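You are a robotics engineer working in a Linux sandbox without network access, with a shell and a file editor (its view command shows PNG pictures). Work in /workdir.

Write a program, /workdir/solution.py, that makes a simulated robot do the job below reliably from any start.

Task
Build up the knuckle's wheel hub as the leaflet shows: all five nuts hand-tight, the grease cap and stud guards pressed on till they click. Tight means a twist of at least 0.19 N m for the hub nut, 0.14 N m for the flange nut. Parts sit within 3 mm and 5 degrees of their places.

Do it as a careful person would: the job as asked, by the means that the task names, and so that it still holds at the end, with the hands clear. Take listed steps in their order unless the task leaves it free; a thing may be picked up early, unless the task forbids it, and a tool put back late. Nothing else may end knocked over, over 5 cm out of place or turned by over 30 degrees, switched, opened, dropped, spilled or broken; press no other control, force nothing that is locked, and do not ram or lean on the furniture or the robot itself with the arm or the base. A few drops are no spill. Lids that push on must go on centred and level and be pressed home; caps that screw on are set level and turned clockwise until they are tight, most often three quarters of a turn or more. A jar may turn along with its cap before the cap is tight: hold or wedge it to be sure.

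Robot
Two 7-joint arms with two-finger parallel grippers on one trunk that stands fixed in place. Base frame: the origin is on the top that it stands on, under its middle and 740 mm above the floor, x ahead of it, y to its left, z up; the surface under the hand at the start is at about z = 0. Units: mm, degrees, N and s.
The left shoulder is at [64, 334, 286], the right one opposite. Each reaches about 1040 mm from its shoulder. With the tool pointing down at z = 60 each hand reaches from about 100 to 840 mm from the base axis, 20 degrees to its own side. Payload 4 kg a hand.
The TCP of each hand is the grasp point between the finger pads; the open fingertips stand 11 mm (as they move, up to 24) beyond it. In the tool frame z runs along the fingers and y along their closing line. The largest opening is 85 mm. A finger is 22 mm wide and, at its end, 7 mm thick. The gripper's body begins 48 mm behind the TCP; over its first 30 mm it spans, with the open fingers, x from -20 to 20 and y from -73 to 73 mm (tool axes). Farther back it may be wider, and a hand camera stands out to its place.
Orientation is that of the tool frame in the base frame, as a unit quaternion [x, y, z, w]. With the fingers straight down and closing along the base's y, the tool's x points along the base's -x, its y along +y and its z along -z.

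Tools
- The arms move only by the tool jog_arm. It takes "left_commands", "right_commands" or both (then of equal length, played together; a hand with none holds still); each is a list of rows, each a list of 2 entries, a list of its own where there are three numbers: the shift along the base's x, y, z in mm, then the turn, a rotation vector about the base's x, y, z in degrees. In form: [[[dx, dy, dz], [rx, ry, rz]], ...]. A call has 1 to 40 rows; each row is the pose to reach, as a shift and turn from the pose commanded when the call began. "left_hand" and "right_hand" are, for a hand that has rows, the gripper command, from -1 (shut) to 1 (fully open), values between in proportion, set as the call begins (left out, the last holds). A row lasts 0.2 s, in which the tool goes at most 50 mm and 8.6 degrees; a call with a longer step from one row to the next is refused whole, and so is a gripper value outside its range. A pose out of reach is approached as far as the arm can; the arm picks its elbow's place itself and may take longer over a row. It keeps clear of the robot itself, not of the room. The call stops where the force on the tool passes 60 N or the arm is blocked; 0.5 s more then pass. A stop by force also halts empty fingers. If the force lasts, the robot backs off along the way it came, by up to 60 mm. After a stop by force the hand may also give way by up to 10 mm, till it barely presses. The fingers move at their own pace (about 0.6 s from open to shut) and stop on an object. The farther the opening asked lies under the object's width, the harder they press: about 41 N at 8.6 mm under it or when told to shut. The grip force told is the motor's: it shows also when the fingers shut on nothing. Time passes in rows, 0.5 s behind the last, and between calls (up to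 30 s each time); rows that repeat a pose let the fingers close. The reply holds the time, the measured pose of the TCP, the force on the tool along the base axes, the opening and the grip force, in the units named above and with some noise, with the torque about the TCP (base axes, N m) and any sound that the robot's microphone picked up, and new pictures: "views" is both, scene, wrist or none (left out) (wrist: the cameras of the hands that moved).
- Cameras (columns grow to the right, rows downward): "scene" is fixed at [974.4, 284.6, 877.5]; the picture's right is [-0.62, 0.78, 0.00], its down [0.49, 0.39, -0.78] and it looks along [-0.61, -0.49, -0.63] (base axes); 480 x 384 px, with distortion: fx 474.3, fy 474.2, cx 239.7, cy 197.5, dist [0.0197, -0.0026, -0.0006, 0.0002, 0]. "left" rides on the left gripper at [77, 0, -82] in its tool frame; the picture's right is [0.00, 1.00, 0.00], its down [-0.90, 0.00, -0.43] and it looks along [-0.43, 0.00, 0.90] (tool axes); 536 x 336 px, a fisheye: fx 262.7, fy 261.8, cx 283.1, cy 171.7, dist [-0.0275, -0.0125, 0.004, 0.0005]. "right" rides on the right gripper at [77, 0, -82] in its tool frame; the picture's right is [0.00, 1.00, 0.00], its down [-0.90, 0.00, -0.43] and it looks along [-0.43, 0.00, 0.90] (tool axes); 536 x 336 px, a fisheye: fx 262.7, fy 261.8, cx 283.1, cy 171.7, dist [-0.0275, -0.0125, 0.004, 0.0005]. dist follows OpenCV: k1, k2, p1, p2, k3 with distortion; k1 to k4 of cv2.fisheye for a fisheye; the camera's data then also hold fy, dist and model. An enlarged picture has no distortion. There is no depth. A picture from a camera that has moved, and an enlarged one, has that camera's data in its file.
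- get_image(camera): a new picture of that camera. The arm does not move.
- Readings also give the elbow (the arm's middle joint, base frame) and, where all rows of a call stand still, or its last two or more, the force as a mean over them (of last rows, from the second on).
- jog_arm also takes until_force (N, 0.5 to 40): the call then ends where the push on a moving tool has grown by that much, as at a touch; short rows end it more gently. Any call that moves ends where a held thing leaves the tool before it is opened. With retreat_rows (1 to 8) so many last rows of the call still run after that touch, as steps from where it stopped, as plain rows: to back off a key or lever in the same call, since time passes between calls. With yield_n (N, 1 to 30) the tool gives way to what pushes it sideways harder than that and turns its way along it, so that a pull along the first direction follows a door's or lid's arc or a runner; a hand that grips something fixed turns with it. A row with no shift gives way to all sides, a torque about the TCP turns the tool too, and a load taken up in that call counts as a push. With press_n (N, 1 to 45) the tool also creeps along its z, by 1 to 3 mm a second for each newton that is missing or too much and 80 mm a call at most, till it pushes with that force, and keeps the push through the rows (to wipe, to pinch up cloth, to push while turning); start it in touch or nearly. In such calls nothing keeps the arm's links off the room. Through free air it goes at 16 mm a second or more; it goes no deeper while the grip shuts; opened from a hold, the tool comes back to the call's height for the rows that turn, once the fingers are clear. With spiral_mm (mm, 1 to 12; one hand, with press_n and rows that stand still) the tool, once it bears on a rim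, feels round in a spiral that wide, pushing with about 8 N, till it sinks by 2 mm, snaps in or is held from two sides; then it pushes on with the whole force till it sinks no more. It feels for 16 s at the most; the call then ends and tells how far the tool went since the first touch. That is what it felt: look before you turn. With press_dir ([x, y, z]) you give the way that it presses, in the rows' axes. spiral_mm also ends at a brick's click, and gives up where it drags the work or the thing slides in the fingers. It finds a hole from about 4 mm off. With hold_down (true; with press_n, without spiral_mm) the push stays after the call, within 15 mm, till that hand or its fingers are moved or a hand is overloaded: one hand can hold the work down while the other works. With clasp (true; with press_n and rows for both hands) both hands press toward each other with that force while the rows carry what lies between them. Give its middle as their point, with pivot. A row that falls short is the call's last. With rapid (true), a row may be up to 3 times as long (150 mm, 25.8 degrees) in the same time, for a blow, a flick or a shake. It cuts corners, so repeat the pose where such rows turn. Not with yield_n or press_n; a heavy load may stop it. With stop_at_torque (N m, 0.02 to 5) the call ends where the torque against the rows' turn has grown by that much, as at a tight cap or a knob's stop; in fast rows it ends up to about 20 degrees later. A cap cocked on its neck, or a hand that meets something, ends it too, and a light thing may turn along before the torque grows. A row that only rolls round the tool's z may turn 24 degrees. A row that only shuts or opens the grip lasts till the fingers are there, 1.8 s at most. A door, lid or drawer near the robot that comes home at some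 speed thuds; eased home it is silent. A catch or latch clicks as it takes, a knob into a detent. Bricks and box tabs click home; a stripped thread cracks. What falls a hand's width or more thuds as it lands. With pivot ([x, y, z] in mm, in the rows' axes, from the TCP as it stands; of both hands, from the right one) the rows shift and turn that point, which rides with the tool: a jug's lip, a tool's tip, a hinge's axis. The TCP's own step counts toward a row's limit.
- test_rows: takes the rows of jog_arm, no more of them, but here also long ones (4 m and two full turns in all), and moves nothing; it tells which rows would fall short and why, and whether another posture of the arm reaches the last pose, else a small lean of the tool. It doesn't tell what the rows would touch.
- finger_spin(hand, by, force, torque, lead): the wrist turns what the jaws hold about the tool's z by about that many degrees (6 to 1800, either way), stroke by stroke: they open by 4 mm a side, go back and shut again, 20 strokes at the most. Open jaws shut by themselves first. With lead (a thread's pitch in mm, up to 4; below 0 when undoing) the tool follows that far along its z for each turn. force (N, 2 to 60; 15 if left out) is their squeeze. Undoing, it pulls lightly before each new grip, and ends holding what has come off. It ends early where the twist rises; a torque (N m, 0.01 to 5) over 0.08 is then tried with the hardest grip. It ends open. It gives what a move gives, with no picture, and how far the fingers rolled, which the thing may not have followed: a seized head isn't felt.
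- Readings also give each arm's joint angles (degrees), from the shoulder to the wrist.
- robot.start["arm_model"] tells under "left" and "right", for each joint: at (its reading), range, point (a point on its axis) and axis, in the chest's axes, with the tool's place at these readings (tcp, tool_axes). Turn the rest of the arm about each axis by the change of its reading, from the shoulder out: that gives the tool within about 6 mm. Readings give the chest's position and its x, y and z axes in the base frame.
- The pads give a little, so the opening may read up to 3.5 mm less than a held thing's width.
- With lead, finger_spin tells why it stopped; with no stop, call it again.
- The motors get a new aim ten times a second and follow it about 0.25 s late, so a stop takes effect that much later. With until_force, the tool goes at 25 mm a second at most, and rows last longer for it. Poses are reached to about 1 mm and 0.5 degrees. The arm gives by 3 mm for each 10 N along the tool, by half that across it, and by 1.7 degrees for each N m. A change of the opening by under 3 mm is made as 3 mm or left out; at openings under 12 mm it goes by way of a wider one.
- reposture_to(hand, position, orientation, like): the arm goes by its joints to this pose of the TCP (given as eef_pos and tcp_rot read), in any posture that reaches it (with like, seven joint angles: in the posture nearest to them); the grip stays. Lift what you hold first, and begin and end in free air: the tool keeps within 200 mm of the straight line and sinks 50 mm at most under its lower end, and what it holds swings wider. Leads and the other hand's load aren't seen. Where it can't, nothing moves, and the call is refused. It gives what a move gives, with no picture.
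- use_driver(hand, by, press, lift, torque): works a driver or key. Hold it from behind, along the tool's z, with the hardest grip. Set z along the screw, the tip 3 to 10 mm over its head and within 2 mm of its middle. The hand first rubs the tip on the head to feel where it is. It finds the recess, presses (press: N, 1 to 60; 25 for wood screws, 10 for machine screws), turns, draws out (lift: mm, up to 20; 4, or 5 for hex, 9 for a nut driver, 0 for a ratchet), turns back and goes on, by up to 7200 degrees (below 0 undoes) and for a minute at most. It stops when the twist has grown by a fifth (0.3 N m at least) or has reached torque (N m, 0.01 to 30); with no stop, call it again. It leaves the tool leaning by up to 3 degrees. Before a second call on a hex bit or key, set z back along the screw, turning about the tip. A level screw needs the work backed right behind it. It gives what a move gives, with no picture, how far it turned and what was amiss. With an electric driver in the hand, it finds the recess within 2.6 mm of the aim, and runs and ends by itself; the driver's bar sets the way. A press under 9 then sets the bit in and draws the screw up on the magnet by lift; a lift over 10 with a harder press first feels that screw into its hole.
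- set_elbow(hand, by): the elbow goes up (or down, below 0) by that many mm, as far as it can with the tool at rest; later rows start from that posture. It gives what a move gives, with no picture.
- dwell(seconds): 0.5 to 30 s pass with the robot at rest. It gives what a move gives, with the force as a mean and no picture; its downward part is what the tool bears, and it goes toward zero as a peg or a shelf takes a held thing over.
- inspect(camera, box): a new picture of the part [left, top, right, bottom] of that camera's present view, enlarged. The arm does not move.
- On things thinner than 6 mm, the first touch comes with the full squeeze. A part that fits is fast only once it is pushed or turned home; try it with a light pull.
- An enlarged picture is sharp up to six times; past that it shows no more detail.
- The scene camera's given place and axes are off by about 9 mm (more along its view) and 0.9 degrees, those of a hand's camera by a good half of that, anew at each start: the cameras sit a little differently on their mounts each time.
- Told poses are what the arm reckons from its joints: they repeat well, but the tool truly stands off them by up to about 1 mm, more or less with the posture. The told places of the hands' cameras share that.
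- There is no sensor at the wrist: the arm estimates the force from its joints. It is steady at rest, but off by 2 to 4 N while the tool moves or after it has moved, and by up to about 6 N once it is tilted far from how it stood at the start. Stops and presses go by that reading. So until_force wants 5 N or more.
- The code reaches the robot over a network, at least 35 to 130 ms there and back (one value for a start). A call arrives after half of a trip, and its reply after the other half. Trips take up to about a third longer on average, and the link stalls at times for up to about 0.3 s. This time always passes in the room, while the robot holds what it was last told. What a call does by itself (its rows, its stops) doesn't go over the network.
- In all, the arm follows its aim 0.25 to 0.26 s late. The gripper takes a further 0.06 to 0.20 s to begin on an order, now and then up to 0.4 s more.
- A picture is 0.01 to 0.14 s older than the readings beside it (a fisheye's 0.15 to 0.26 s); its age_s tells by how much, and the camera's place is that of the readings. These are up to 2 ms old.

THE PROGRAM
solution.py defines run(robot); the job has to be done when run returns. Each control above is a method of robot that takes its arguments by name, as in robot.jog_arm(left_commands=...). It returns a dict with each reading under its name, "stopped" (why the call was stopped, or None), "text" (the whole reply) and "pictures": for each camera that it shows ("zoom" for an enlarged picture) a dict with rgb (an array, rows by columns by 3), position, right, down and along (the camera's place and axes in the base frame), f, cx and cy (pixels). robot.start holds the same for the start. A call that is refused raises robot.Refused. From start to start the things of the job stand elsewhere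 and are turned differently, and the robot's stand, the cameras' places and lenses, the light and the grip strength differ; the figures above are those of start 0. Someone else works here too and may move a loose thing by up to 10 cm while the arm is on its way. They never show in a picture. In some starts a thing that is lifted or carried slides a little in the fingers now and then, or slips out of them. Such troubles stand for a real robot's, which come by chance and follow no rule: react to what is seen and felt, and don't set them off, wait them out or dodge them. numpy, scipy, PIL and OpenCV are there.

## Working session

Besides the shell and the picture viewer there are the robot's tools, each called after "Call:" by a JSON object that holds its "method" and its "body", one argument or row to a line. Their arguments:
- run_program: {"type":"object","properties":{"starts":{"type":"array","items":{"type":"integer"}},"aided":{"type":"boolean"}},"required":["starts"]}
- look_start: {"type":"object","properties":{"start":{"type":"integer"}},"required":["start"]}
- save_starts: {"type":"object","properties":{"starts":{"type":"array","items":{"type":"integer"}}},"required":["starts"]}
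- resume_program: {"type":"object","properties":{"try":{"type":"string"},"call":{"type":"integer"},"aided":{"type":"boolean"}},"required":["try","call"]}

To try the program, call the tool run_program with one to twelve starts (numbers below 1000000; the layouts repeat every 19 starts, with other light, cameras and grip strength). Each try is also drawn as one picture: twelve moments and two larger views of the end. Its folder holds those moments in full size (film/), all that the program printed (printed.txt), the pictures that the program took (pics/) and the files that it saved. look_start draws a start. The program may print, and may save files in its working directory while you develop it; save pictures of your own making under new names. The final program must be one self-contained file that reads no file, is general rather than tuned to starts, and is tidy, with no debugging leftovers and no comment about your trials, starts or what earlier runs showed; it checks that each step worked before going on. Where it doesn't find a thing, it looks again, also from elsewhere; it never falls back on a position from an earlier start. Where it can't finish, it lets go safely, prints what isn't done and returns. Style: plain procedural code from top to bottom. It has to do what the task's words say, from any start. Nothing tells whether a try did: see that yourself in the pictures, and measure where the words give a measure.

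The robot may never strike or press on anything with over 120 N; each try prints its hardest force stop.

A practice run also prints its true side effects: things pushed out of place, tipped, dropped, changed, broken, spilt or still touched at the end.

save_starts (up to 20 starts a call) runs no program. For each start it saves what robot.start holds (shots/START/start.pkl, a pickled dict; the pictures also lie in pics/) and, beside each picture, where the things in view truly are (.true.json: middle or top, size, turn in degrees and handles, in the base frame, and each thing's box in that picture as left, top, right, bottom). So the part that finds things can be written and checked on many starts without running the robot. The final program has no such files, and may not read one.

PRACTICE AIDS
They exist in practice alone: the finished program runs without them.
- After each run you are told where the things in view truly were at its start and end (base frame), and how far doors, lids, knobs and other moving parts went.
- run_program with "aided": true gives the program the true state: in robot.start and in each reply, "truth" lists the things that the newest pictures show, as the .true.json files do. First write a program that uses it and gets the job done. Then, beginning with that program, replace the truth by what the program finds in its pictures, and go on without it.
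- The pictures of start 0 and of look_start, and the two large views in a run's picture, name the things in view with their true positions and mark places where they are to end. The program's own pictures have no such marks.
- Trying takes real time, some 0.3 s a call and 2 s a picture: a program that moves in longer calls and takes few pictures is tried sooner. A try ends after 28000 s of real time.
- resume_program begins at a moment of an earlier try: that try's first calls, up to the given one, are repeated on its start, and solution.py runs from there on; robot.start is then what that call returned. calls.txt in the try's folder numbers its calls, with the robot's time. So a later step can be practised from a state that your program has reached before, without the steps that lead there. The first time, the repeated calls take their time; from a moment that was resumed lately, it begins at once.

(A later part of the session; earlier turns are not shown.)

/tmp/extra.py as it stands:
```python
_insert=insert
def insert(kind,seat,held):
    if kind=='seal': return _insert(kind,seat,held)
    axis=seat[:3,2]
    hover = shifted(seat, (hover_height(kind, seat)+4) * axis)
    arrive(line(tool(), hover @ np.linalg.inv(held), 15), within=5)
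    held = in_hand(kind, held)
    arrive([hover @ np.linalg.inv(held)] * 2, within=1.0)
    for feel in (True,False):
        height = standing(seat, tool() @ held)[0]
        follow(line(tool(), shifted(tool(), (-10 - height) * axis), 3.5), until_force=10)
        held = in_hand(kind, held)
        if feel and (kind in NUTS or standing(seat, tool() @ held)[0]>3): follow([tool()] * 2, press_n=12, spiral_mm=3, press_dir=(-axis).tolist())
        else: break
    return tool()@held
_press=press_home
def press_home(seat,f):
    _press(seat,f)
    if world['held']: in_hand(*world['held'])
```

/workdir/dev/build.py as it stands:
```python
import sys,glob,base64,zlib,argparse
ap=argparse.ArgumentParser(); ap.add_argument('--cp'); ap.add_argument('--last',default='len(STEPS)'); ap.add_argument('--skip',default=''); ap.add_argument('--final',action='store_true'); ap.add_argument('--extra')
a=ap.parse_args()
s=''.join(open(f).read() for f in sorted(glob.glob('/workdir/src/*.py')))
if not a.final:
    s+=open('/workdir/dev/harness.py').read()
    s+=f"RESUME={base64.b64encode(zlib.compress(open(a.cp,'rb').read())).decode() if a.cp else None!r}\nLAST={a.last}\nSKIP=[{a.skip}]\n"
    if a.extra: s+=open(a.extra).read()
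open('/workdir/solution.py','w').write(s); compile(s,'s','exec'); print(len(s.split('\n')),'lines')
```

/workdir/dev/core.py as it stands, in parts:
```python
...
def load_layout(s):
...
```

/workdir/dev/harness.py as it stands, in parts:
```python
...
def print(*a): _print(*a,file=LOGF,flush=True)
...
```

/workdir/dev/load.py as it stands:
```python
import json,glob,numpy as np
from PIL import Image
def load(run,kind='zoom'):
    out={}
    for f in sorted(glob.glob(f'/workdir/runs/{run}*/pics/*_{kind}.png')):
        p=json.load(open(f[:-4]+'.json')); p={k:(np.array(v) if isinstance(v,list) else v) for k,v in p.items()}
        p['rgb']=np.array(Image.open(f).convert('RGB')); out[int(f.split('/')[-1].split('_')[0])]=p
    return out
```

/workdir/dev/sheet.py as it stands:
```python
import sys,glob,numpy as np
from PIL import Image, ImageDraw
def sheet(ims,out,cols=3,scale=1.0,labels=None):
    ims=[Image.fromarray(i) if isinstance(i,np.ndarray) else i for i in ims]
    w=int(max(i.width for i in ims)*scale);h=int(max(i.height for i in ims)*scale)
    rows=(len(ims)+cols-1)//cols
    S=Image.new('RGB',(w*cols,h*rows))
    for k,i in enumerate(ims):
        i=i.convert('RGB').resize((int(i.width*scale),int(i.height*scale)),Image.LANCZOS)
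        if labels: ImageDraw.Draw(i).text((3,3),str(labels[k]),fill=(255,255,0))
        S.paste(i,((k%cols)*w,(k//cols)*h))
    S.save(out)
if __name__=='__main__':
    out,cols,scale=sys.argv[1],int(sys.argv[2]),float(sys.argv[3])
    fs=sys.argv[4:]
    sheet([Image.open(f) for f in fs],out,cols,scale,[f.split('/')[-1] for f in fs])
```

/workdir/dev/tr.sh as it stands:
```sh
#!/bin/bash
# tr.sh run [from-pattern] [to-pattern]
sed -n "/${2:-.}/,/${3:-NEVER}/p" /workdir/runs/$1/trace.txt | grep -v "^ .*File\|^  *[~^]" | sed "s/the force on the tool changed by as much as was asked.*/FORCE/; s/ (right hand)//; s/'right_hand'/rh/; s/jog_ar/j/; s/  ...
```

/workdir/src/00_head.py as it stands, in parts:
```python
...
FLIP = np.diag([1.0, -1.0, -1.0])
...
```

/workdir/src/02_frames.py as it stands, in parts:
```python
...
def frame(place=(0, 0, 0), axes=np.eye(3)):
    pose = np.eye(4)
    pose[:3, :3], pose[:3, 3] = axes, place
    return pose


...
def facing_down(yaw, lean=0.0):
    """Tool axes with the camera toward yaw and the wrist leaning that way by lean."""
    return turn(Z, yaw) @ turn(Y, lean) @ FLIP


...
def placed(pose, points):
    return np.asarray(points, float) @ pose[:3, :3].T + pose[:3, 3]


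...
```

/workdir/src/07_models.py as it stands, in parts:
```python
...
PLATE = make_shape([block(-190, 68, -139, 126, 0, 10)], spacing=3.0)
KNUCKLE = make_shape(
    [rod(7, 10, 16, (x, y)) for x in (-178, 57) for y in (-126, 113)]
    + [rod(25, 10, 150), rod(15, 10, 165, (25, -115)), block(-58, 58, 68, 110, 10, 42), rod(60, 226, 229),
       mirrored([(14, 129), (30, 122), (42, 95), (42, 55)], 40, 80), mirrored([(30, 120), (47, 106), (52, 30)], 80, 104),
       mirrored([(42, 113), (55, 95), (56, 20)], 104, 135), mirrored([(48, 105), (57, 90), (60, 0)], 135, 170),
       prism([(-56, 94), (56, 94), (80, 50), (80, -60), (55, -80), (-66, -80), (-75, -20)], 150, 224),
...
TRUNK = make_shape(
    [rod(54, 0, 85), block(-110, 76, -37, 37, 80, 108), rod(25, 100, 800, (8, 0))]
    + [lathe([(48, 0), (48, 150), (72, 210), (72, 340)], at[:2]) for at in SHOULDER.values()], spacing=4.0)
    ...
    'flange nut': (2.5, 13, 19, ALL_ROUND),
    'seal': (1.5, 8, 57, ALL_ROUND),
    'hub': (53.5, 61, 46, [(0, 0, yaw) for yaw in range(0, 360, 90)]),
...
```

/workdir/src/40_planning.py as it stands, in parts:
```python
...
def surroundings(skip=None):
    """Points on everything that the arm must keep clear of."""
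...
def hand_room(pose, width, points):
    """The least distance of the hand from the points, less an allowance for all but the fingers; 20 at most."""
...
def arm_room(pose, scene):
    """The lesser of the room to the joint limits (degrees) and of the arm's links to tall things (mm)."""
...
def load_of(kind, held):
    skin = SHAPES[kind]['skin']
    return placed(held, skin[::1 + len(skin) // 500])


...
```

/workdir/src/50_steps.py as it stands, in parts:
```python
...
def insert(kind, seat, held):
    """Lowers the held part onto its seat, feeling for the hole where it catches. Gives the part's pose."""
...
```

Call:
{"method": "resume_program", "body": {
  "try": "runs/016_start6",
  "call": 184,
  "aided": true
}}

```text
start 6: the program ran to its end; ended at 967 s after 231 calls; force stops 0; side effects: none; picture: runs/018_start6/film.png
truly, at the start (base frame, mm): splash shield middle [217.0, -703.0, 8.0], turned -74.0 degrees; bearing unit middle [419.0, -533.0, 24.0], turned 117.0 degrees; grease seal middle [466.0, -699.0, 4.0], turned 128.0 degrees; wheel hub middle [215.0, -65.0, 42.0], turned 90.0 degrees; hub washer middle [215.0, 85.0, 14.0], turned 90.0 degrees; guide bush middle [91.0, -11.0, 15.0], turned -142.0 degrees; guide bush middle [423.0, -285.0, 15.0], turned -59.0 degrees; speed sensor middle [130.0, -127.0, 19.0], turned 178.0 degrees; flange nut middle [181.0, -163.0, 7.0], turned 113.0 degrees; flange nut middle [354.0, 169.0, 7.0], turned 26.0 degrees; flange nut middle [434.0, -231.0, 7.0], turned -117.0 degrees; flange nut middle [496.0, -240.0, 7.0], turned -155.0 degrees; hub nut middle [414.0, 116.0, 7.0], turned -122.0 degrees; grease cap middle [408.0, -44.0, 12.0], turned 21.0 degrees; stud guard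 middle [442.0, -368.0, 13.0], turned 137.0 degrees; stud guard middle [459.0, -164.0, 13.0], turned -102.0 degrees
truly, at the end (base frame, mm): splash shield middle [300.0, -315.0, 237.0], turned 90.0 degrees; bearing unit middle [315.0, -300.0, 231.0], turned 91.0 degrees; grease seal middle [321.0, -294.0, 256.0], turned -159.0 degrees; wheel hub middle [215.0, -65.0, 42.0], turned 90.0 degrees; hub washer middle [215.0, 85.0, 14.0], turned 90.0 degrees; guide bush middle [405.0, -362.0, 220.0], turned -145.0 degrees; guide bush middle [405.0, -234.0, 220.0], turned -58.0 degrees; speed sensor middle [274.0, -213.0, 237.0], turned 80.0 degrees; flange nut middle [181.0, -163.0, 7.0], turned 113.0 degrees; flange nut middle [354.0, 169.0, 7.0], turned 26.0 degrees; flange nut middle [351.0, -257.0, 243.0], turned -144.0 degrees; flange nut middle [496.0, -240.0, 7.0], turned -155.0 degrees; hub nut middle [414.0, 116.0, 7.0], turned -122.0 degrees; grease cap middle [408.0, -44.0, 12.0], turned 21.0 degrees; stud guard middle [442.0, -368.0, 13.0], turned 137.0 degrees; stud guard middle [459.0, -164.0, 13.0], turned -102.0 degrees
Traceback (most recent call last):
  File "solution.py", line 1486, in run
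    if step not in SKIP: install(kind,world['knuckle']@seat)
                         ~~~~~~~^^^^^^^^^^^^^^^^^^^^^^^^^^^^
  File "solution.py", line 1417, in install
    raise RuntimeError(f'the {kind} could not be fitted')
RuntimeError: the seal could not be fitted

failed in step seal 966.8
```

```bash
cd /workdir; dev/tr.sh 018_start6 | grep -v "^[0-9]* repost\|^[0-9]* j [0-9]* t" | head -30;  dev/tr.sh 018_start6 | grep "Trying\|heard"; python3 -c "
import glob,sys
sys.path.insert(0,'dev')
from sheet import sheet
from PIL import Image
fs=sorted(glob.glob('runs/018_start6/v*.png'))[:9]
sheet([Image.open(f) for f in fs],'/tmp/s.png',3,.6,fs)"
```

```text
=== step 9 call 184 wall 0 seal
186 j 16 {rh: 0.58} t564 [456. -689.7 114.3] F [2.9 -0.1 0.2] op 66.7 0 q3 0 
187 look
189 j 6 {'until_force': 14} t569 [466.4 -699.8 21.9] F [-0.2 -0.3 0.3] op 66.7 0 q3 0 
190 j 1 {rh: 0.27} t570 [466.3 -699.8 21.9] F [-0.1 -0.3 0.4] op 56.4 10 q3 0 
Trying again: the hand did not get to [408. -646. 430.].
195 look
198 j 16 {rh: 0.58} t589 [435.7 -671.7 115.1] F [3.1 1.6 -0.3] op 67.2 0 q3 22 
199 look
201 j 6 {'until_force': 14} t594 [441.2 -675.6 21.1] F [1.5 2. 1.3] op 67.2 0 q3 15 
202 j 1 {rh: 0.27} t594 [441.3 -675.7 21.3] F [1.6 2. 1.4] op 56.4 10 q3 15 
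204 look
 TRUTH grease seal [408.0, -647.0, 412.0] 128.0 0 [408.0, 417.0]
 INHAND seal shift [0. 0. 0.] turn [-0. -0.1 -0.] rel [93.5 -346.4 408.2] yaw 1.0 axis [0.3 -0.5] q 0.57
Trying again: the seal has slipped out.
212 look
 TRUTH grease seal [321.0, -294.0, 256.0] -159.0 16 [242.0, 271.0]
216 look
 TRUTH grease seal [321.0, -294.0, 256.0] -159.0 16 [242.0, 271.0]
220 look
 TRUTH grease seal [321.0, -294.0, 256.0] -159.0 16 [242.0, 271.0]
224 look
 TRUTH grease seal [321.0, -294.0, 256.0] -159.0 16 [242.0, 271.0]
229 look
 TRUTH grease seal [321.0, -294.0, 256.0] -159.0 16 [242.0, 271.0]
234 look
 TRUTH grease seal [321.0, -294.0, 256.0] -159.0 16 [242.0, 271.0]
239 look
 TRUTH grease seal [321.0, -294.0, 256.0] -159.0 16 [242.0, 271.0]
243 look
191 j 22 t573 [437. -672.9 239.8] F [1.9 1.5 -1.2] op 54.5 0 q3 0 heard: thud | stopped in row 13: the held thing left the tool
Trying again: the hand did not get to [408. -646. 430.].
205 repost 0 t603 [323.9 -310. 432.3] F [1.1 0.8 1.2] op 53.3 0 q3 -1 heard: thud | stopped: the held thing left the tool
Trying again: the seal has slipped out.
Trying again: no seal is to be seen.
Trying again: no seal is to be seen.
```

View /tmp/s.png

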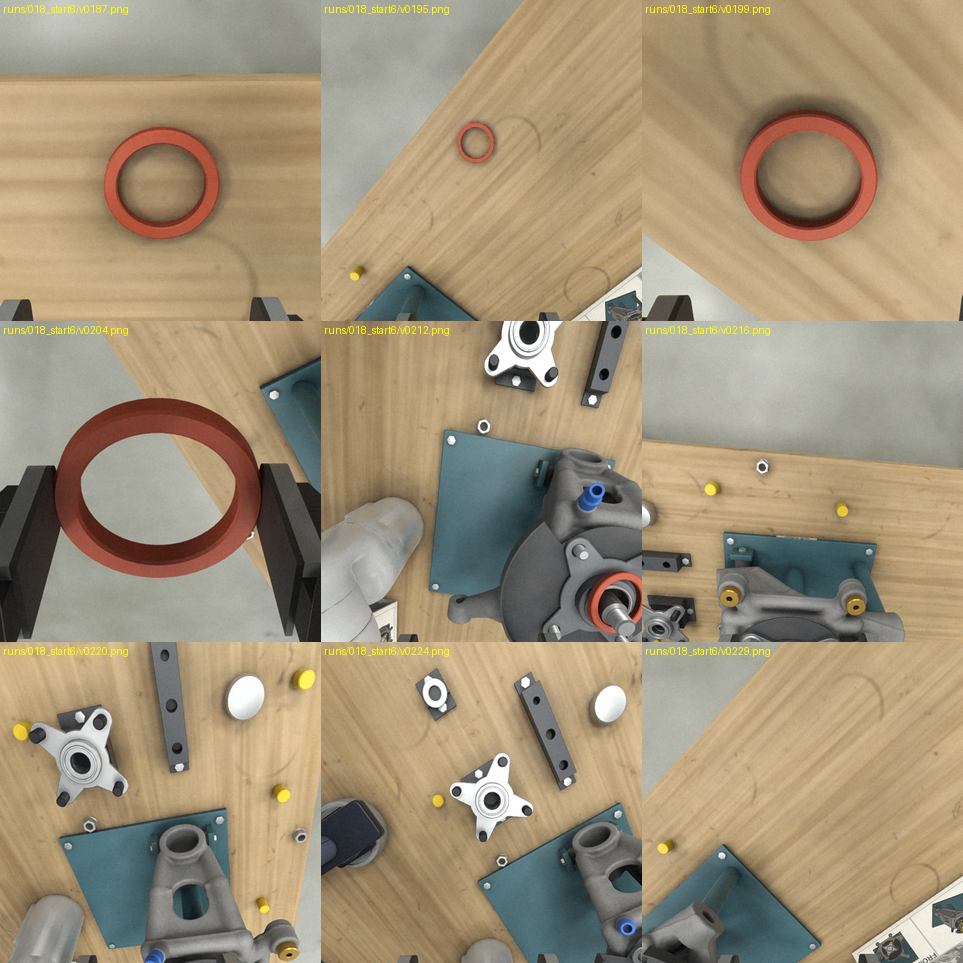

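```bash
cd /workdir; sed -i "s/^SOFT_GRIP = .*/SOFT_GRIP = {'seal': 0}/" src/50_steps.py; sed -i "s/'seal': (1.5, 8, 57/'seal': (1.0, 8, 57/" src/07_models.py; python3 dev/build.py --cp runs/016_start6/cp09.pkl --skip 16,17 --extra /tmp/extra.py
```

```text
1514 lines
```

Call:
{"method": "resume_program", "body": {
  "try": "runs/016_start6",
  "call": 184,
  "aided": true
}}

```text
start 6: the program ran to its end; ended at 1567 s after 380 calls; force stops 0; side effects: kh guard1 on the floor; picture: runs/019_start6/film.png
truly, at the start (base frame, mm): splash shield middle [217.0, -703.0, 8.0], turned -74.0 degrees; bearing unit middle [419.0, -533.0, 24.0], turned 117.0 degrees; grease seal middle [466.0, -699.0, 4.0], turned 128.0 degrees; wheel hub middle [215.0, -65.0, 42.0], turned 90.0 degrees; hub washer middle [215.0, 85.0, 14.0], turned 90.0 degrees; guide bush middle [91.0, -11.0, 15.0], turned -142.0 degrees; guide bush middle [423.0, -285.0, 15.0], turned -59.0 degrees; speed sensor middle [130.0, -127.0, 19.0], turned 178.0 degrees; flange nut middle [181.0, -163.0, 7.0], turned 113.0 degrees; flange nut middle [354.0, 169.0, 7.0], turned 26.0 degrees; flange nut middle [434.0, -231.0, 7.0], turned -117.0 degrees; flange nut middle [496.0, -240.0, 7.0], turned -155.0 degrees; hub nut middle [414.0, 116.0, 7.0], turned -122.0 degrees; grease cap middle [408.0, -44.0, 12.0], turned 21.0 degrees; stud guard middle [442.0, -368.0, 13.0], turned 137.0 degrees; stud guard middle [459.0, -164.0, 13.0], turned -102.0 degrees
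truly, at the end (base frame, mm): splash shield middle [300.0, -315.0, 237.0], turned 90.0 degrees; bearing unit middle [315.0, -300.0, 231.0], turned 91.0 degrees; wheel hub middle [315.0, -300.0, 250.0], turned 89.0 degrees; guide bush middle [405.0, -362.0, 220.0], turned -145.0 degrees; guide bush middle [405.0, -234.0, 220.0], turned -58.0 degrees; speed sensor middle [274.0, -213.0, 237.0], turned 80.0 degrees; flange nut middle [181.0, -163.0, 7.0], turned 113.0 degrees; flange nut middle [354.0, 169.0, 7.0], turned 26.0 degrees; flange nut middle [351.0, -257.0, 243.0], turned -143.0 degrees; flange nut middle [496.0, -240.0, 7.0], turned -155.0 degrees; hub nut middle [315.0, -300.0, 285.0], turned -133.0 degrees; grease cap middle [315.0, -300.0, 288.0], turned 21.0 degrees; stud guard middle [350.0, -266.0, 278.0], turned 149.0 degrees; stud guard middle [587.0, -485.0, -731.0], turned -158.0 degrees; stud guard middle [281.0, -265.0, 278.0], turned 167.0 degrees; stud guard middle [472.0, -39.0, 13.0], turned -113.0 degrees
finished at 1567.2
```

```bash
cd /workdir; dev/tr.sh 019_start6 . "step 14" | grep -v "^[0-9]* repost\|^[0-9]* j [0-9]* t[0-9]* .* q3 -*[0-9]* $\|look$" | cut -c1-260 | head -100
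```

```text
=== step 9 call 184 wall 0 seal
186 j 16 {rh: 0.58} t564 [456.7 -689.5 113.3] F [2.6 -0.1 1.1] op 66.7 0 q3 1 
189 j 6 {'until_force': 14} t569 [466.4 -700.1 21.9] F [0.7 0.3 -0.1] op 66.7 0 q3 1 
190 j 1 {rh: -1.0} t571 [466.3 -700. 21.8] F [0.8 0.4 0.1] op 56.4 34 q3 1 
191 j 22 t573 [453.6 -688.1 130.1] F [1. 1.4 0.3] op 0.0 26 q3 0 stopped in row 8: the held thing left the tool
Trying again: the hand did not get to [408. -646. 430.].
198 j 16 {rh: 0.58} t592 [448.6 -676.3 113.7] F [1. -0.1 1.5] op 67.2 0 q3 -10 
201 j 6 {'until_force': 14} t597 [456.9 -684.3 20.7] F [2.2 -1.5 0.1] op 67.2 0 q3 -12 
202 j 1 {rh: -1.0} t598 [457. -684.4 20.9] F [2.1 -1.5 0.1] op 56.4 33 q3 -12 
 TRUTH grease seal [410.0, -643.0, 413.0] 127.0 1 [409.0, 417.0]
 INHAND seal shift [-0.1 0.1 -0.1] turn [0.1 -0.1 0.] rel [95.8 -342.8 408.7] yaw 0.1 axis [-0.3 -0.1] q 0.60
 TRUTH grease seal [315.0, -300.0, 305.0] 22.0 0 [301.0, 309.0]
 INHAND seal shift [-0. -0.1 -0.] turn [-0. -0. -0.] rel [0.4 0.6 300.9] yaw -104.7 axis [0. -0.2] q 0.58
211 j 16 {'until_force': 10} t621 [314.8 -299.5 272.] F [1.2 -0.5 0.8] op 56.4 34 q3 -2 stopped in row 16: FORCE
 TRUTH grease seal [316.0, -300.0, 255.0] 22.0 0 [251.0, 259.0]
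 INHAND seal shift [-0. 0. -0.] turn [-0.1 -0.4 -0.] rel [0.1 0.4 251.] yaw -105.3 axis [0.5 -0.2] q 0.56
213 j 1 {rh: 0.53} t623 [314.8 -299.5 272.] F [1.6 -0.5 -0.2] op 65.5 0 q3 -2 
 TRUTH grease seal [316.0, -300.0, 255.0] 22.0 0 [251.0, 259.0]
 ONSEAT seal ('[0.7 -0.2 251.] yaw 0.0 axis [0.5 0.3]', array([0. , 0.8, 0.6])) q 0.64
=== step 10 call 217 wall 79 hub
220 j 13 {rh: 0.32} t640 [214.1 -65. 175.4] F [-0.5 0.4 0.1] op 56.4 0 q3 -28 
225 j 6 {'until_force': 14} t648 [214. -65.3 80.3] F [0.4 0.2 1.] op 56.4 0 q3 -22 
226 j 1 {rh: -1.0} t650 [214. -64.9 80.2] F [0.5 0.1 1.] op 46.1 34 q3 -22 
227 j 19 t653 [214.4 -65.3 234.2] F [0. -1. -1.3] op 7.9 3 q3 -32 stopped in row 10: the held thing left the tool
Trying again: the hand did not get to [214. -65. 430.].
238 j 13 {rh: 0.32} t683 [214.7 -66. 172.6] F [2.9 0.5 0.] op 55.7 0 q3 5 
241 j 6 {'until_force': 14} t690 [215.4 -64.4 80.7] F [1. -0.6 -0.2] op 55.7 0 q3 3 
242 j 1 {rh: -1.0} t692 [215.1 -64.6 80.9] F [2.3 -1.4 -0.6] op 46.1 33 q3 3 
 TRUTH wheel hub [215.0, -64.0, 391.0] 92.0 1 [352.0, 429.0]
 INHAND hub shift [1.1 -0.1 0.8] turn [0.1 0.8 -0.4] rel [-99.2 236.7 354.8] yaw 1.5 axis [-0.1 -0.3] q 0.55
 TRUTH wheel hub [315.0, -300.0, 340.0] 90.0 0 [302.0, 378.0]
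 INHAND hub shift [-0.1 -0. -0.1] turn [0. -0. 0.] rel [-0.5 0.2 303.9] yaw -0.2 axis [0.5 -0.2] q 0.53
250 j 30 {'until_force': 10} t710 [315.8 -299.8 289.5] F [2.3 0.2 -5.5] op 46.1 34 q3 1 stopped in row 29: FORCE
 TRUTH wheel hub [315.0, -300.0, 250.0] 90.0 0 [212.0, 288.0]
 INHAND hub shift [-0.7 -0. -0.6] turn [0. 0.3 -0.] rel [-0.1 -0. 214.7] yaw 0.3 axis [-0.3 0.1] q 0.52
252 j 1 {rh: 0.27} t712 [315.9 -299.8 289.6] F [1.6 0. -0.4] op 54.7 0 q3 1 
 TRUTH wheel hub [315.0, -300.0, 250.0] 90.0 0 [212.0, 288.0]
 ONSEAT hub ('[-1.8 -1.5 214.] yaw 0.2 axis [1.7 1.]', array([2. , 2.3, 2.])) q 0.59
=== step 11 call 256 wall 186 washer
259 j 15 {rh: -0.01} t748 [219.1 81.4 129.1] F [2.2 0.9 0.1] op 41.5 0 q3 -2 
262 j 6 {'until_force': 14} t758 [213.8 85.8 34.8] F [1.1 1.1 0.9] op 41.5 0 q3 4 
263 j 1 {rh: -1.0} t759 [214. 86. 35.8] F [1. 0.5 2.8] op 31.9 34 q3 4 
 TRUTH hub washer [245.0, 86.0, 407.0] 83.0 4 [404.0, 410.0]
 INHAND washer shift [-0.6 -0. -0.5] turn [0.2 -1.3 -0.5] rel [-70.4 385.6 405.7] yaw -6.2 axis [2.5 -2.6] q 0.58
Trying again: the washer has slipped out.
288 j 16 {rh: -0.01} t816 [246.7 114.7 117.4] F [2.4 -1. 0.3] op 41.5 0 q3 -7 
291 j 5 {'until_force': 14} t824 [246.1 120. 23.8] F [0.2 -2.1 -0.8] op 41.5 0 q3 -3 
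292 j 1 {rh: -1.0} t826 [246.1 119.9 23.9] F [0.2 -2.2 -0.4] op 31.7 34 q3 -3 
 TRUTH hub washer [252.0, 99.0, 407.0] -41.0 180 [406.0, 409.0]
 INHAND washer shift [0. 0. 0.] turn [0. -0.5 0.] rel [-63.5 398.6 405.7] yaw -2.0 axis [-0. 0.2] q 0.61
 TRUTH hub washer [314.0, -299.0, 306.0] 51.0 179 [305.0, 308.0]
 INHAND washer shift [0. 0. 0.] turn [0. -0.1 0.] rel [-0.5 0.6 305.] yaw 90.3 axis [0.2 0.1] q 0.53
300 j 12 {'until_force': 10} t847 [315.9 -300.3 302.2] F [0.8 -1. 0.9] op 31.7 33 q3 4 stopped in row 10: FORCE
 TRUTH hub washer [315.0, -300.0, 280.0] 51.0 179 [278.0, 281.0]
 INHAND washer shift [0. 0. 0.] turn [-0. 0.3 -0.] rel [0.8 -0.1 278.3] yaw 90.2 axis [0.4 -0.1] q 0.62
302 j 2 {'press_n': 12, 'spiral_mm': 3, 'press_dir': [-0.0, -0.0, -1.0]} t853 [314.3 -299.8 302.4] F [1.5 -1. 0.2] op 31.2 34 q3 3 the right tool went since the first touch: [-1.3, 0.6, 0.1]
303 j 4 {'until_force': 10} t854 [314.4 -299.7 302.4] F [0.7 -0.6 1.3] op 31.2 34 q3 3 stopped in row 3: FORCE
 TRUTH hub washer [314.0, -300.0, 280.0] 51.0 179 [278.0, 281.0]
 INHAND washer shift [-0. 0. -0.] turn [-0.1 -0.2 -0.] rel [-0.3 0.2 278.5] yaw 90.1 axis [-0.7 0.8] q 0.57
305 j 1 {rh: -0.06} t855 [314.4 -299.7 302.4] F [0.6 -0.5 0.6] op 40.1 0 q3 3 
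 TRUTH hub washer [314.0, -300.0, 278.0] 52.0 180 [276.0, 279.0]
 ONSEAT washer ('[-1.1 0.5 276.5] yaw 0.0 axis [0.2 0.2]', array([1.5, 1.2, 0.3])) q 0.68
=== step 12 call 309 wall 387 hub nut
312 j 16 {rh: -0.15} t882 [404. 102.6 118.4] F [0.7 0. 1.3] op 36.0 0 q3 -2 
 TRUTH wheel hub [315.0, -300.0, 250.0] 90.0 0 [212.0, 288.0]
 TRUTH flange nut [351.0, -257.0, 243.0] -143.0 0 [237.0, 250.0]
315 j 6 {'until_force': 14} t889 [415.6 117.7 24.2] F [1.7 -0.4 0.3] op 36.0 0 q3 -2 
316 j 1 {rh: -1.0} t890 [415.6 117.7 24.2] F [1.6 -0.1 0.4] op 24.0 34 q3 -2 
 TRUTH wheel hub [315.0, -300.0, 250.0] 90.0 0 [212.0, 288.0]
 TRUTH flange nut [351.0, -257.0, 243.0] -143.0 0 [237.0, 250.0]
 TRUTH hub nut [350.0, 36.0, 413.0] -121.0 1 [406.0, 419.0]
 INHAND hub nut shift [0.7 0.1 0.6] turn [0.1 -0.8 0.3] rel [37.1 337.1 404.] yaw -1.9 axis [-0.2 -0.3] q 0.66
 TRUTH wheel hub [315.0, -300.0, 250.0] 90.0 0 [212.0, 288.0]
 TRUTH flange nut [351.0, -257.0, 243.0] -143.0 0 [237.0, 250.0]
 TRUTH hub nut [313.0, -300.0, 312.0] -120.0 1 [305.0, 319.0]
 INHAND hub nut shift [-0.1 -0. -0.] turn [-0.2 -1. -0.5] rel [0.4 1. 303.6] yaw 0.5 axis [-0.6 -0.7] q 0.71
324 j 11 {'until_force': 10} t918 [316.2 -299.9 315.6] F [2.2 -0.2 2.9] op 24.0 34 q3 -3 stopped in row 7: FORCE
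 TRUTH wheel hub [315.0, -300.0, 250.0] 90.0 0 [212.0, 288.0]
 TRUTH flange nut [351.0, -257.0, 243.0] -143.0 0 [237.0, 250.0]
 TRUTH hub nut [314.0, -302.0, 298.0] -120.0 1 [291.0, 305.0]
 INHAND hub nut shift [0. 0. 0.] turn [-0.1 0.1 -0.5] rel [0.3 -0.5 289.2] yaw 0.6 axis [0.1 -0.1] q 0.72
326 j 2 {'press_n': 12, 'spiral_mm': 3, 'press_dir': [-0.0, -0.0, -1.0]} t925 [317.8 -298.1 312.1] F [3.5 0.4 1.9] op 24.0 33 q3 -3 the right tool went since the first touch: [1.5, 1.7, -3.3
327 j 6 {'until_force': 10} t926 [317.8 -298. 312.1] F [3.1 0.2 2.2] op 24.0 33 q3 -3 stopped in row 3: FORCE
 TRUTH wheel hub [315.0, -300.0, 250.0] 90.0 0 [212.0, 288.0]
 TRUTH flange nut [351.0, -257.0, 243.0] -143.0 0 [237.0, 250.0]
 TRUTH hub nut [315.0, -300.0, 294.0] -120.0 0 [288.0, 301.0]
 INHAND hub nut shift [-0.3 0. -0.1] turn [-0. -1.6 0.2] rel [2. 1.6 285.8] yaw 0.5 axis [-1.2 -1.] q 0.65
329 j 1 {rh: -0.2} t927 [317.8 -298. 312.1] F [2.9 0.1 1.7] op 34.1 0 q3 -3 
332 j 5 {rh: -0.18} t936 [316.5 -298.6 328.9] F [1.3 0.2 1.3] op 34.1 0 q3 6 
333 j 4 {'until_force': 12} t937 [316.9 -298.6 314.1] F [0.7 1.7 2.3] op 34.1 0 q3 6 
334 finger 0 {'by': 1080, 'lead': 1.5, 'torque': 0.3} t999 [314.6 -300.1 310.8] F [0.4 -0.7 0.5] op 40.1 0 q3 -13 fingers rolled: 850.0 | strokes: 6
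335 finger 0 {'by': 1080, 'lead': 1.5, 'torque': 0.3} t1071 [315.5 -299.9 307.] F [0.3 0. -0.1] op 36.0 0 q3 -12 fingers rolled: 900.0 | strokes: 6
336 finger 0 {'by': 1080, 'lead': 1.5, 'torque': 0.3} t1122 [315.7 -299.9 304.7] F [1.3 -0.1 0.2] op 36.0 0 q3 -2 fingers rolled: 425.0 | strokes: 5 | stopped: the twist at the wrist rose to
 TRUTH wheel hub [315.0, -300.0, 250.0] 90.0 0 [212.0, 287.0]
 TRUTH flange nut [351.0, -257.0, 243.0] -143.0 0 [237.0, 250.0]
 TRUTH hub nut [315.0, -300.0, 285.0] -133.0 0 [279.0, 292.0]
 ONSEAT hub nut ('[-1.6 0.4 277.] yaw -13.2 axis [0.3 -0.3]', array([-1. , 1.6, 0.4])) q 0.70
=== step 13 call 340 wall 669 cap
343 j 15 {rh: 0.25} t1137 [406.7 -43.9 124.6] F [0.1 0.7 1.4] op 53.3 0 q3 -2 
346 j 6 {'until_force': 14} t1142 [407.7 -43.2 29.7] F [0.6 -0.6 0.7] op 53.3 0 q3 -1 
```

```bash
cd /workdir; dev/tr.sh 019_start6 "step 13" | grep -v "^[0-9]* repost.* q3 -*[0-9]* $\|^[0-9]* j [0-9]* t[0-9]* .* q3 -*[0-9]* $\|look$" | uniq | cut -c1-220 | head -70; grep -n "left the tool" runs/019_start6/trace.txt | cut -c1-200
```

```text
=== step 13 call 340 wall 669 cap
343 j 15 {rh: 0.25} t1137 [406.7 -43.9 124.6] F [0.1 0.7 1.4] op 53.3 0 q3 -2 
346 j 6 {'until_force': 14} t1142 [407.7 -43.2 29.7] F [0.6 -0.6 0.7] op 53.3 0 q3 -1 
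347 j 1 {rh: -1.0} t1143 [407.8 -43.2 29.9] F [0.6 -0.7 0.7] op 42.7 34 q3 -1 
 TRUTH grease cap [408.0, -43.0, 411.0] 21.0 0 [400.0, 423.0]
 INHAND cap shift [-0.3 0.1 -0.2] turn [0. -0.1 0.] rel [93.6 256.8 399.] yaw -0.1 axis [0.1 -0.] q 0.65
 TRUTH grease cap [315.0, -300.0, 316.0] 21.0 0 [304.0, 328.0]
 INHAND cap shift [-0. 0. -0.] turn [0. -0. -0.] rel [0.1 -0.1 303.9] yaw -0.1 axis [-0. -0.1] q 0.63
356 j 12 {'until_force': 10} t1159 [315.2 -299.5 307.2] F [1.9 -0.5 1.3] op 42.7 34 q3 1 stopped in row 11: FORCE
 TRUTH grease cap [315.0, -300.0, 289.0] 21.0 0 [277.0, 301.0]
 INHAND cap shift [-0.1 -0. -0.] turn [-0.1 -0.3 -0.] rel [0.6 0.3 276.8] yaw -0.2 axis [0.1 0.] q 0.78
358 j 10 {'press_n': 25, 'press_dir': [-0.0, -0.0, -1.0]} t1162 [315.9 -299.9 300.2] F [-1.5 -1.6 23.3] op 42.7 34 q3 1 heard: snap
 TRUTH grease cap [315.0, -300.0, 288.0] 21.0 0 [276.0, 300.0]
 INHAND cap shift [-3.3 -0.1 -3.4] turn [0. -1.3 0.] rel [-1.7 0. 273.1] yaw -0.1 axis [0.9 0.] q 0.71
360 j 1 {rh: 0.2} t1163 [315.9 -299.9 299.7] F [1.8 -0.8 -0.3] op 52.1 0 q3 1 
363 j 5 {rh: -1.0} t1168 [315. -300.2 337.] F [1.7 0.6 0.] op 0.0 24 q3 1 
364 j 3 {'until_force': 12} t1170 [316.5 -299.2 326.2] F [0.6 0. 1.] op 0.0 24 q3 1 
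365 j 10 {'press_n': 32, 'press_dir': [-0.0, -0.0, -1.0]} t1172 [316.6 -299.2 323.] F [-5.6 -1.3 31.4] op 0.0 24 q3 1 
 TRUTH grease cap [315.0, -300.0, 288.0] 21.0 0 [276.0, 300.0]
 ONSEAT cap ('[-1.2 -0.2 274.5] yaw -0.0 axis [0.9 -0.1]', array([0.5, 1.2, 0.9])) q 0.82
=== step 14 call 370 wall 735 guard
 ONSEAT hub ('[1. 0. 213.6] yaw 0.1 axis [-0.3 -0.1]', array([1.6, 1. , 0.3])) q 0.43
376 j 16 {rh: -0.36} t1196 [459. -373.5 122.1] F [0. 1.1 0.3] op 26.9 0 q3 6 
379 j 6 {'until_force': 14} t1203 [446.4 -369.2 35.7] F [0.2 1.2 1.1] op 26.9 0 q3 5 
380 j 1 {rh: -1.0} t1204 [446.4 -369.3 35.7] F [0.2 1.3 1.1] op 17.3 34 q3 5 
 TRUTH stud guard [531.0, -394.0, 407.0] 134.0 25 [391.0, 424.0]
 INHAND guard shift [-0.7 -0. -1.] turn [0. -4.4 -0.7] rel [220. -94.9 395.7] yaw 3.1 axis [-19.8 4.4] q 0.75
 TRUTH stud guard [351.0, -266.0, 315.0] 150.0 5 [301.0, 329.0]
 INHAND guard shift [-0.1 0.1 -0.] turn [-0. -0.3 0.5] rel [35.4 34.2 302.8] yaw 14.6 axis [-0.2 0.5] q 0.81
389 j 13 {'until_force': 10} t1221 [352.4 -265.4 302.7] F [0.8 1.1 2.6] op 17.3 34 q3 0 stopped in row 13: FORCE
 TRUTH stud guard [350.0, -266.0, 280.0] 150.0 2 [266.0, 293.0]
 INHAND guard shift [-0.6 -0.1 0.1] turn [0. -2.3 -0.6] rel [34.2 34.5 267.5] yaw 15.6 axis [1.9 -0.1] q 0.78
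391 j 10 {'press_n': 25, 'press_dir': [0.0, 0.0, -1.0]} t1224 [352.9 -265.4 300.8] F [-2. -0.5 24.2] op 16.8 34 q3 0 heard: snap
 TRUTH stud guard [350.0, -265.0, 278.0] 150.0 0 [265.0, 291.0]
 INHAND guard shift [-0.8 0. -0.3] turn [0. -2.5 -0.] rel [34.2 34.5 266.2] yaw 15.7 axis [4.2 -0.2] q 0.80
393 j 1 {rh: -0.41} t1225 [352.9 -265.4 300.7] F [1.2 0.1 0.2] op 24.7 0 q3 0 
397 j 5 {rh: -1.0} t1233 [348.8 -265.4 332.9] F [0.9 -0.6 0.6] op 0.0 27 q3 -2 
398 j 4 {'until_force': 12} t1235 [349.1 -265.4 317.5] F [0. -0.5 2.1] op 0.0 27 q3 -2 
399 j 10 {'press_n': 32, 'press_dir': [0.0, 0.0, -1.0]} t1238 [348. -265.5 314.2] F [-6.4 -1.2 33.5] op 0.0 24 q3 -2 
 TRUTH stud guard [350.0, -266.0, 278.0] 150.0 0 [266.0, 291.0]
 ONSEAT guard ('[34.8 34.6 267.4] yaw -0.0 axis [0.3 0.3]', array([-0.4, 0.5, 0.6])) q 0.68
=== step 15 call 404 wall 820 guard
 TRUTH stud guard [350.0, -266.0, 278.0] 150.0 0 [266.0, 291.0]
 ONSEAT hub ('[0.9 -0.6 213.2] yaw -0.1 axis [-0.3 0.3]', array([1.2, 1.1, 0.4])) q 0.39
411 j 15 {rh: -0.36} t1259 [458.4 -162.5 128.4] F [2.5 -0.2 -0.3] op 26.9 0 q3 -6 
 TRUTH stud guard [350.0, -266.0, 278.0] 150.0 0 [266.0, 291.0]
414 j 5 {'until_force': 14} t1264 [458. -163.3 35.1] F [0.1 0. -0.7] op 26.9 0 q3 -4 
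415 j 1 {rh: -1.0} t1265 [458. -163.3 35.2] F [0. 0. -0.7] op 16.8 34 q3 -4 
 TRUTH stud guard [350.0, -266.0, 278.0] 150.0 0 [266.0, 291.0]
 TRUTH stud guard [457.0, -165.0, 408.0] -101.0 0 [395.0, 421.0]
 INHAND guard shift [-0.7 0.1 2.4] turn [0. 3. -0.] rel [141.5 135.5 394.3] yaw 0.9 axis [-3. -0.] q 0.72
418 j 13 t1273 [398.1 -192. 429.7] F [1.8 1.1 0.1] op 0.0 28 q3 -10 heard: thud | stopped in row 5: the held thing left the tool
Trying again: the hand did not get to [293. -239. 430.].
419 j 5 t1275 [363.5 -297.9 429.] F [1. 1.4 1.6] op 0.0 27 q3 -2 heard: thud, thud
 TRUTH stud guard [350.0, -266.0, 278.0] 150.0 0 [266.0, 291.0]
 ONSEAT hub ('[1.3 -0.3 213.8] yaw -0.2 axis [-0.4 0.2]', array([1.8, 1.4, 0.4])) q 0.40
 TRUTH stud guard [350.0, -266.0, 278.0] 150.0 0 [266.0, 291.0]
533 j 15 {rh: -0.36} t1505 [153.3 -29.6 128.9] F [0.9 -0.7 -1.1] op 26.9 0 q3 -28 
 TRUTH stud guard [350.0, -266.0, 278.0] 150.0 0 [266.0, 291.0]
537 j 6 {'until_force': 14} t1512 [145.7 -28.9 32.2] F [0.5 0.2 1.] op 26.9 0 q3 -19 
538 j 1 {rh: -1.0} t1514 [145.8 -28.9 32.2] F [0.6 0.3 1.] op 17.3 34 q3 -19 
 TRUTH stud guard [350.0, -266.0, 278.0] 150.0 0 [266.0, 291.0]
 INHAND guard shift [-0.4 0. -0.9] turn [-0.1 3.5 -0.1] rel [-117.2 275.6 397.3] yaw -6.2 axis [-1.3 -0.4] q 0.66
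 TRUTH stud guard [350.0, -266.0, 278.0] 150.0 0 [266.0, 291.0]
 INHAND guard shift [0. 0.1 -0.] turn [-0.1 0.1 -0.1] rel [-34.1 34.3 301.8] yaw 74.8 axis [-0.1 0.3] q 0.69
546 j 13 {'until_force': 10} t1538 [281.6 -266.5 316.9] F [2. -0.3 1.9] op 17.3 33 q3 -2 stopped in row 8: FORCE
 TRUTH stud guard [350.0, -266.0, 278.0] 150.0 0 [266.0, 291.0]
 INHAND guard shift [0. 0. 0.] turn [0.1 0.1 0.1] rel [-33.3 35.1 284.6] yaw 74.7 axis [-0.8 0.3] q 0.66
548 j 2 {'press_n': 12, 'spiral_mm': 3, 'press_dir': [0.01, -0.0, -1.0]} t1545 [280.3 -264.3 297.] F [1. 2.6 3.1] op 17.3 34 q3 -2 the right tool went since the first touch: [-1.3, 2.0, -19.
549 j 3 {'until_force': 10} t1546 [280.2 -264.8 295.6] F [1.3 1.3 -0.7] op 17.3 34 q3 -2 heard: snap | stopped in row 3: FORCE
8:191 jog_ar 22  t573 [ 453.6 -688.1  130.1] F [1.  1.4 0.3] op 0.0 26 q3 0 stopped in row 8 (right hand): the held thing left the tool
54:227 jog_ar 19  t653 [214.4 -65.3 234.2] F [ 0.  -1.  -1.3] op 7.9 3 q3 -32 stopped in row 10 (right hand): the held thing left the tool
105:266 repost 0  t766 [286.7  29.7 435.8] F [ 1.  -0.1  0.9] op 0.0 26 q3 6 heard: thud | stopped (right hand): the held thing left the tool
321:418 jog_ar 13  t1273 [ 398.1 -192.   429.7] F [1.8 1.1 0.1] op 0.0 28 q3 -10 heard: thud | stopped in row 5 (right hand): the held thing left the tool
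```

```bash
cd /workdir; cat > /tmp/prof.py <<'EOF'
exec(open('/workdir/dev/core.py').read())
load_layout(1); sc=surroundings(); print(len(sc['points']),len(KNUCKLE['skin']),len(TRUNK['skin']),len(PLATE['skin']))
for P in (frame([420,-288,60],facing_down(0)),frame([315,-300,330],facing_down(0)),frame([400,100,330],facing_down(0))):
    t=time.time()
    for i in range(100): hand_room(P,30,sc['points'])
    t1=time.time()
    for i in range(100): arm_room(P,sc)
    t2=time.time(); ld=placed(P,load_of('hub',frame([0,0,70],FLIP)))
    for i in range(100): sc['tree'].query(ld,distance_upper_bound=30)
    print(10*(t1-t),10*(t2-t1),10*(time.time()-t2),'ms')
EOF
OMP_NUM_THREADS=1 python3 /tmp/prof.py
```

```text
41293 9214 12077 5933
5.3375983238220215 0.43515443801879883 0.8032107353210449 ms
1.7634057998657227 0.2713441848754883 0.8022952079772949 ms
1.5698838233947754 0.22711992263793945 0.17708778381347656 ms
```

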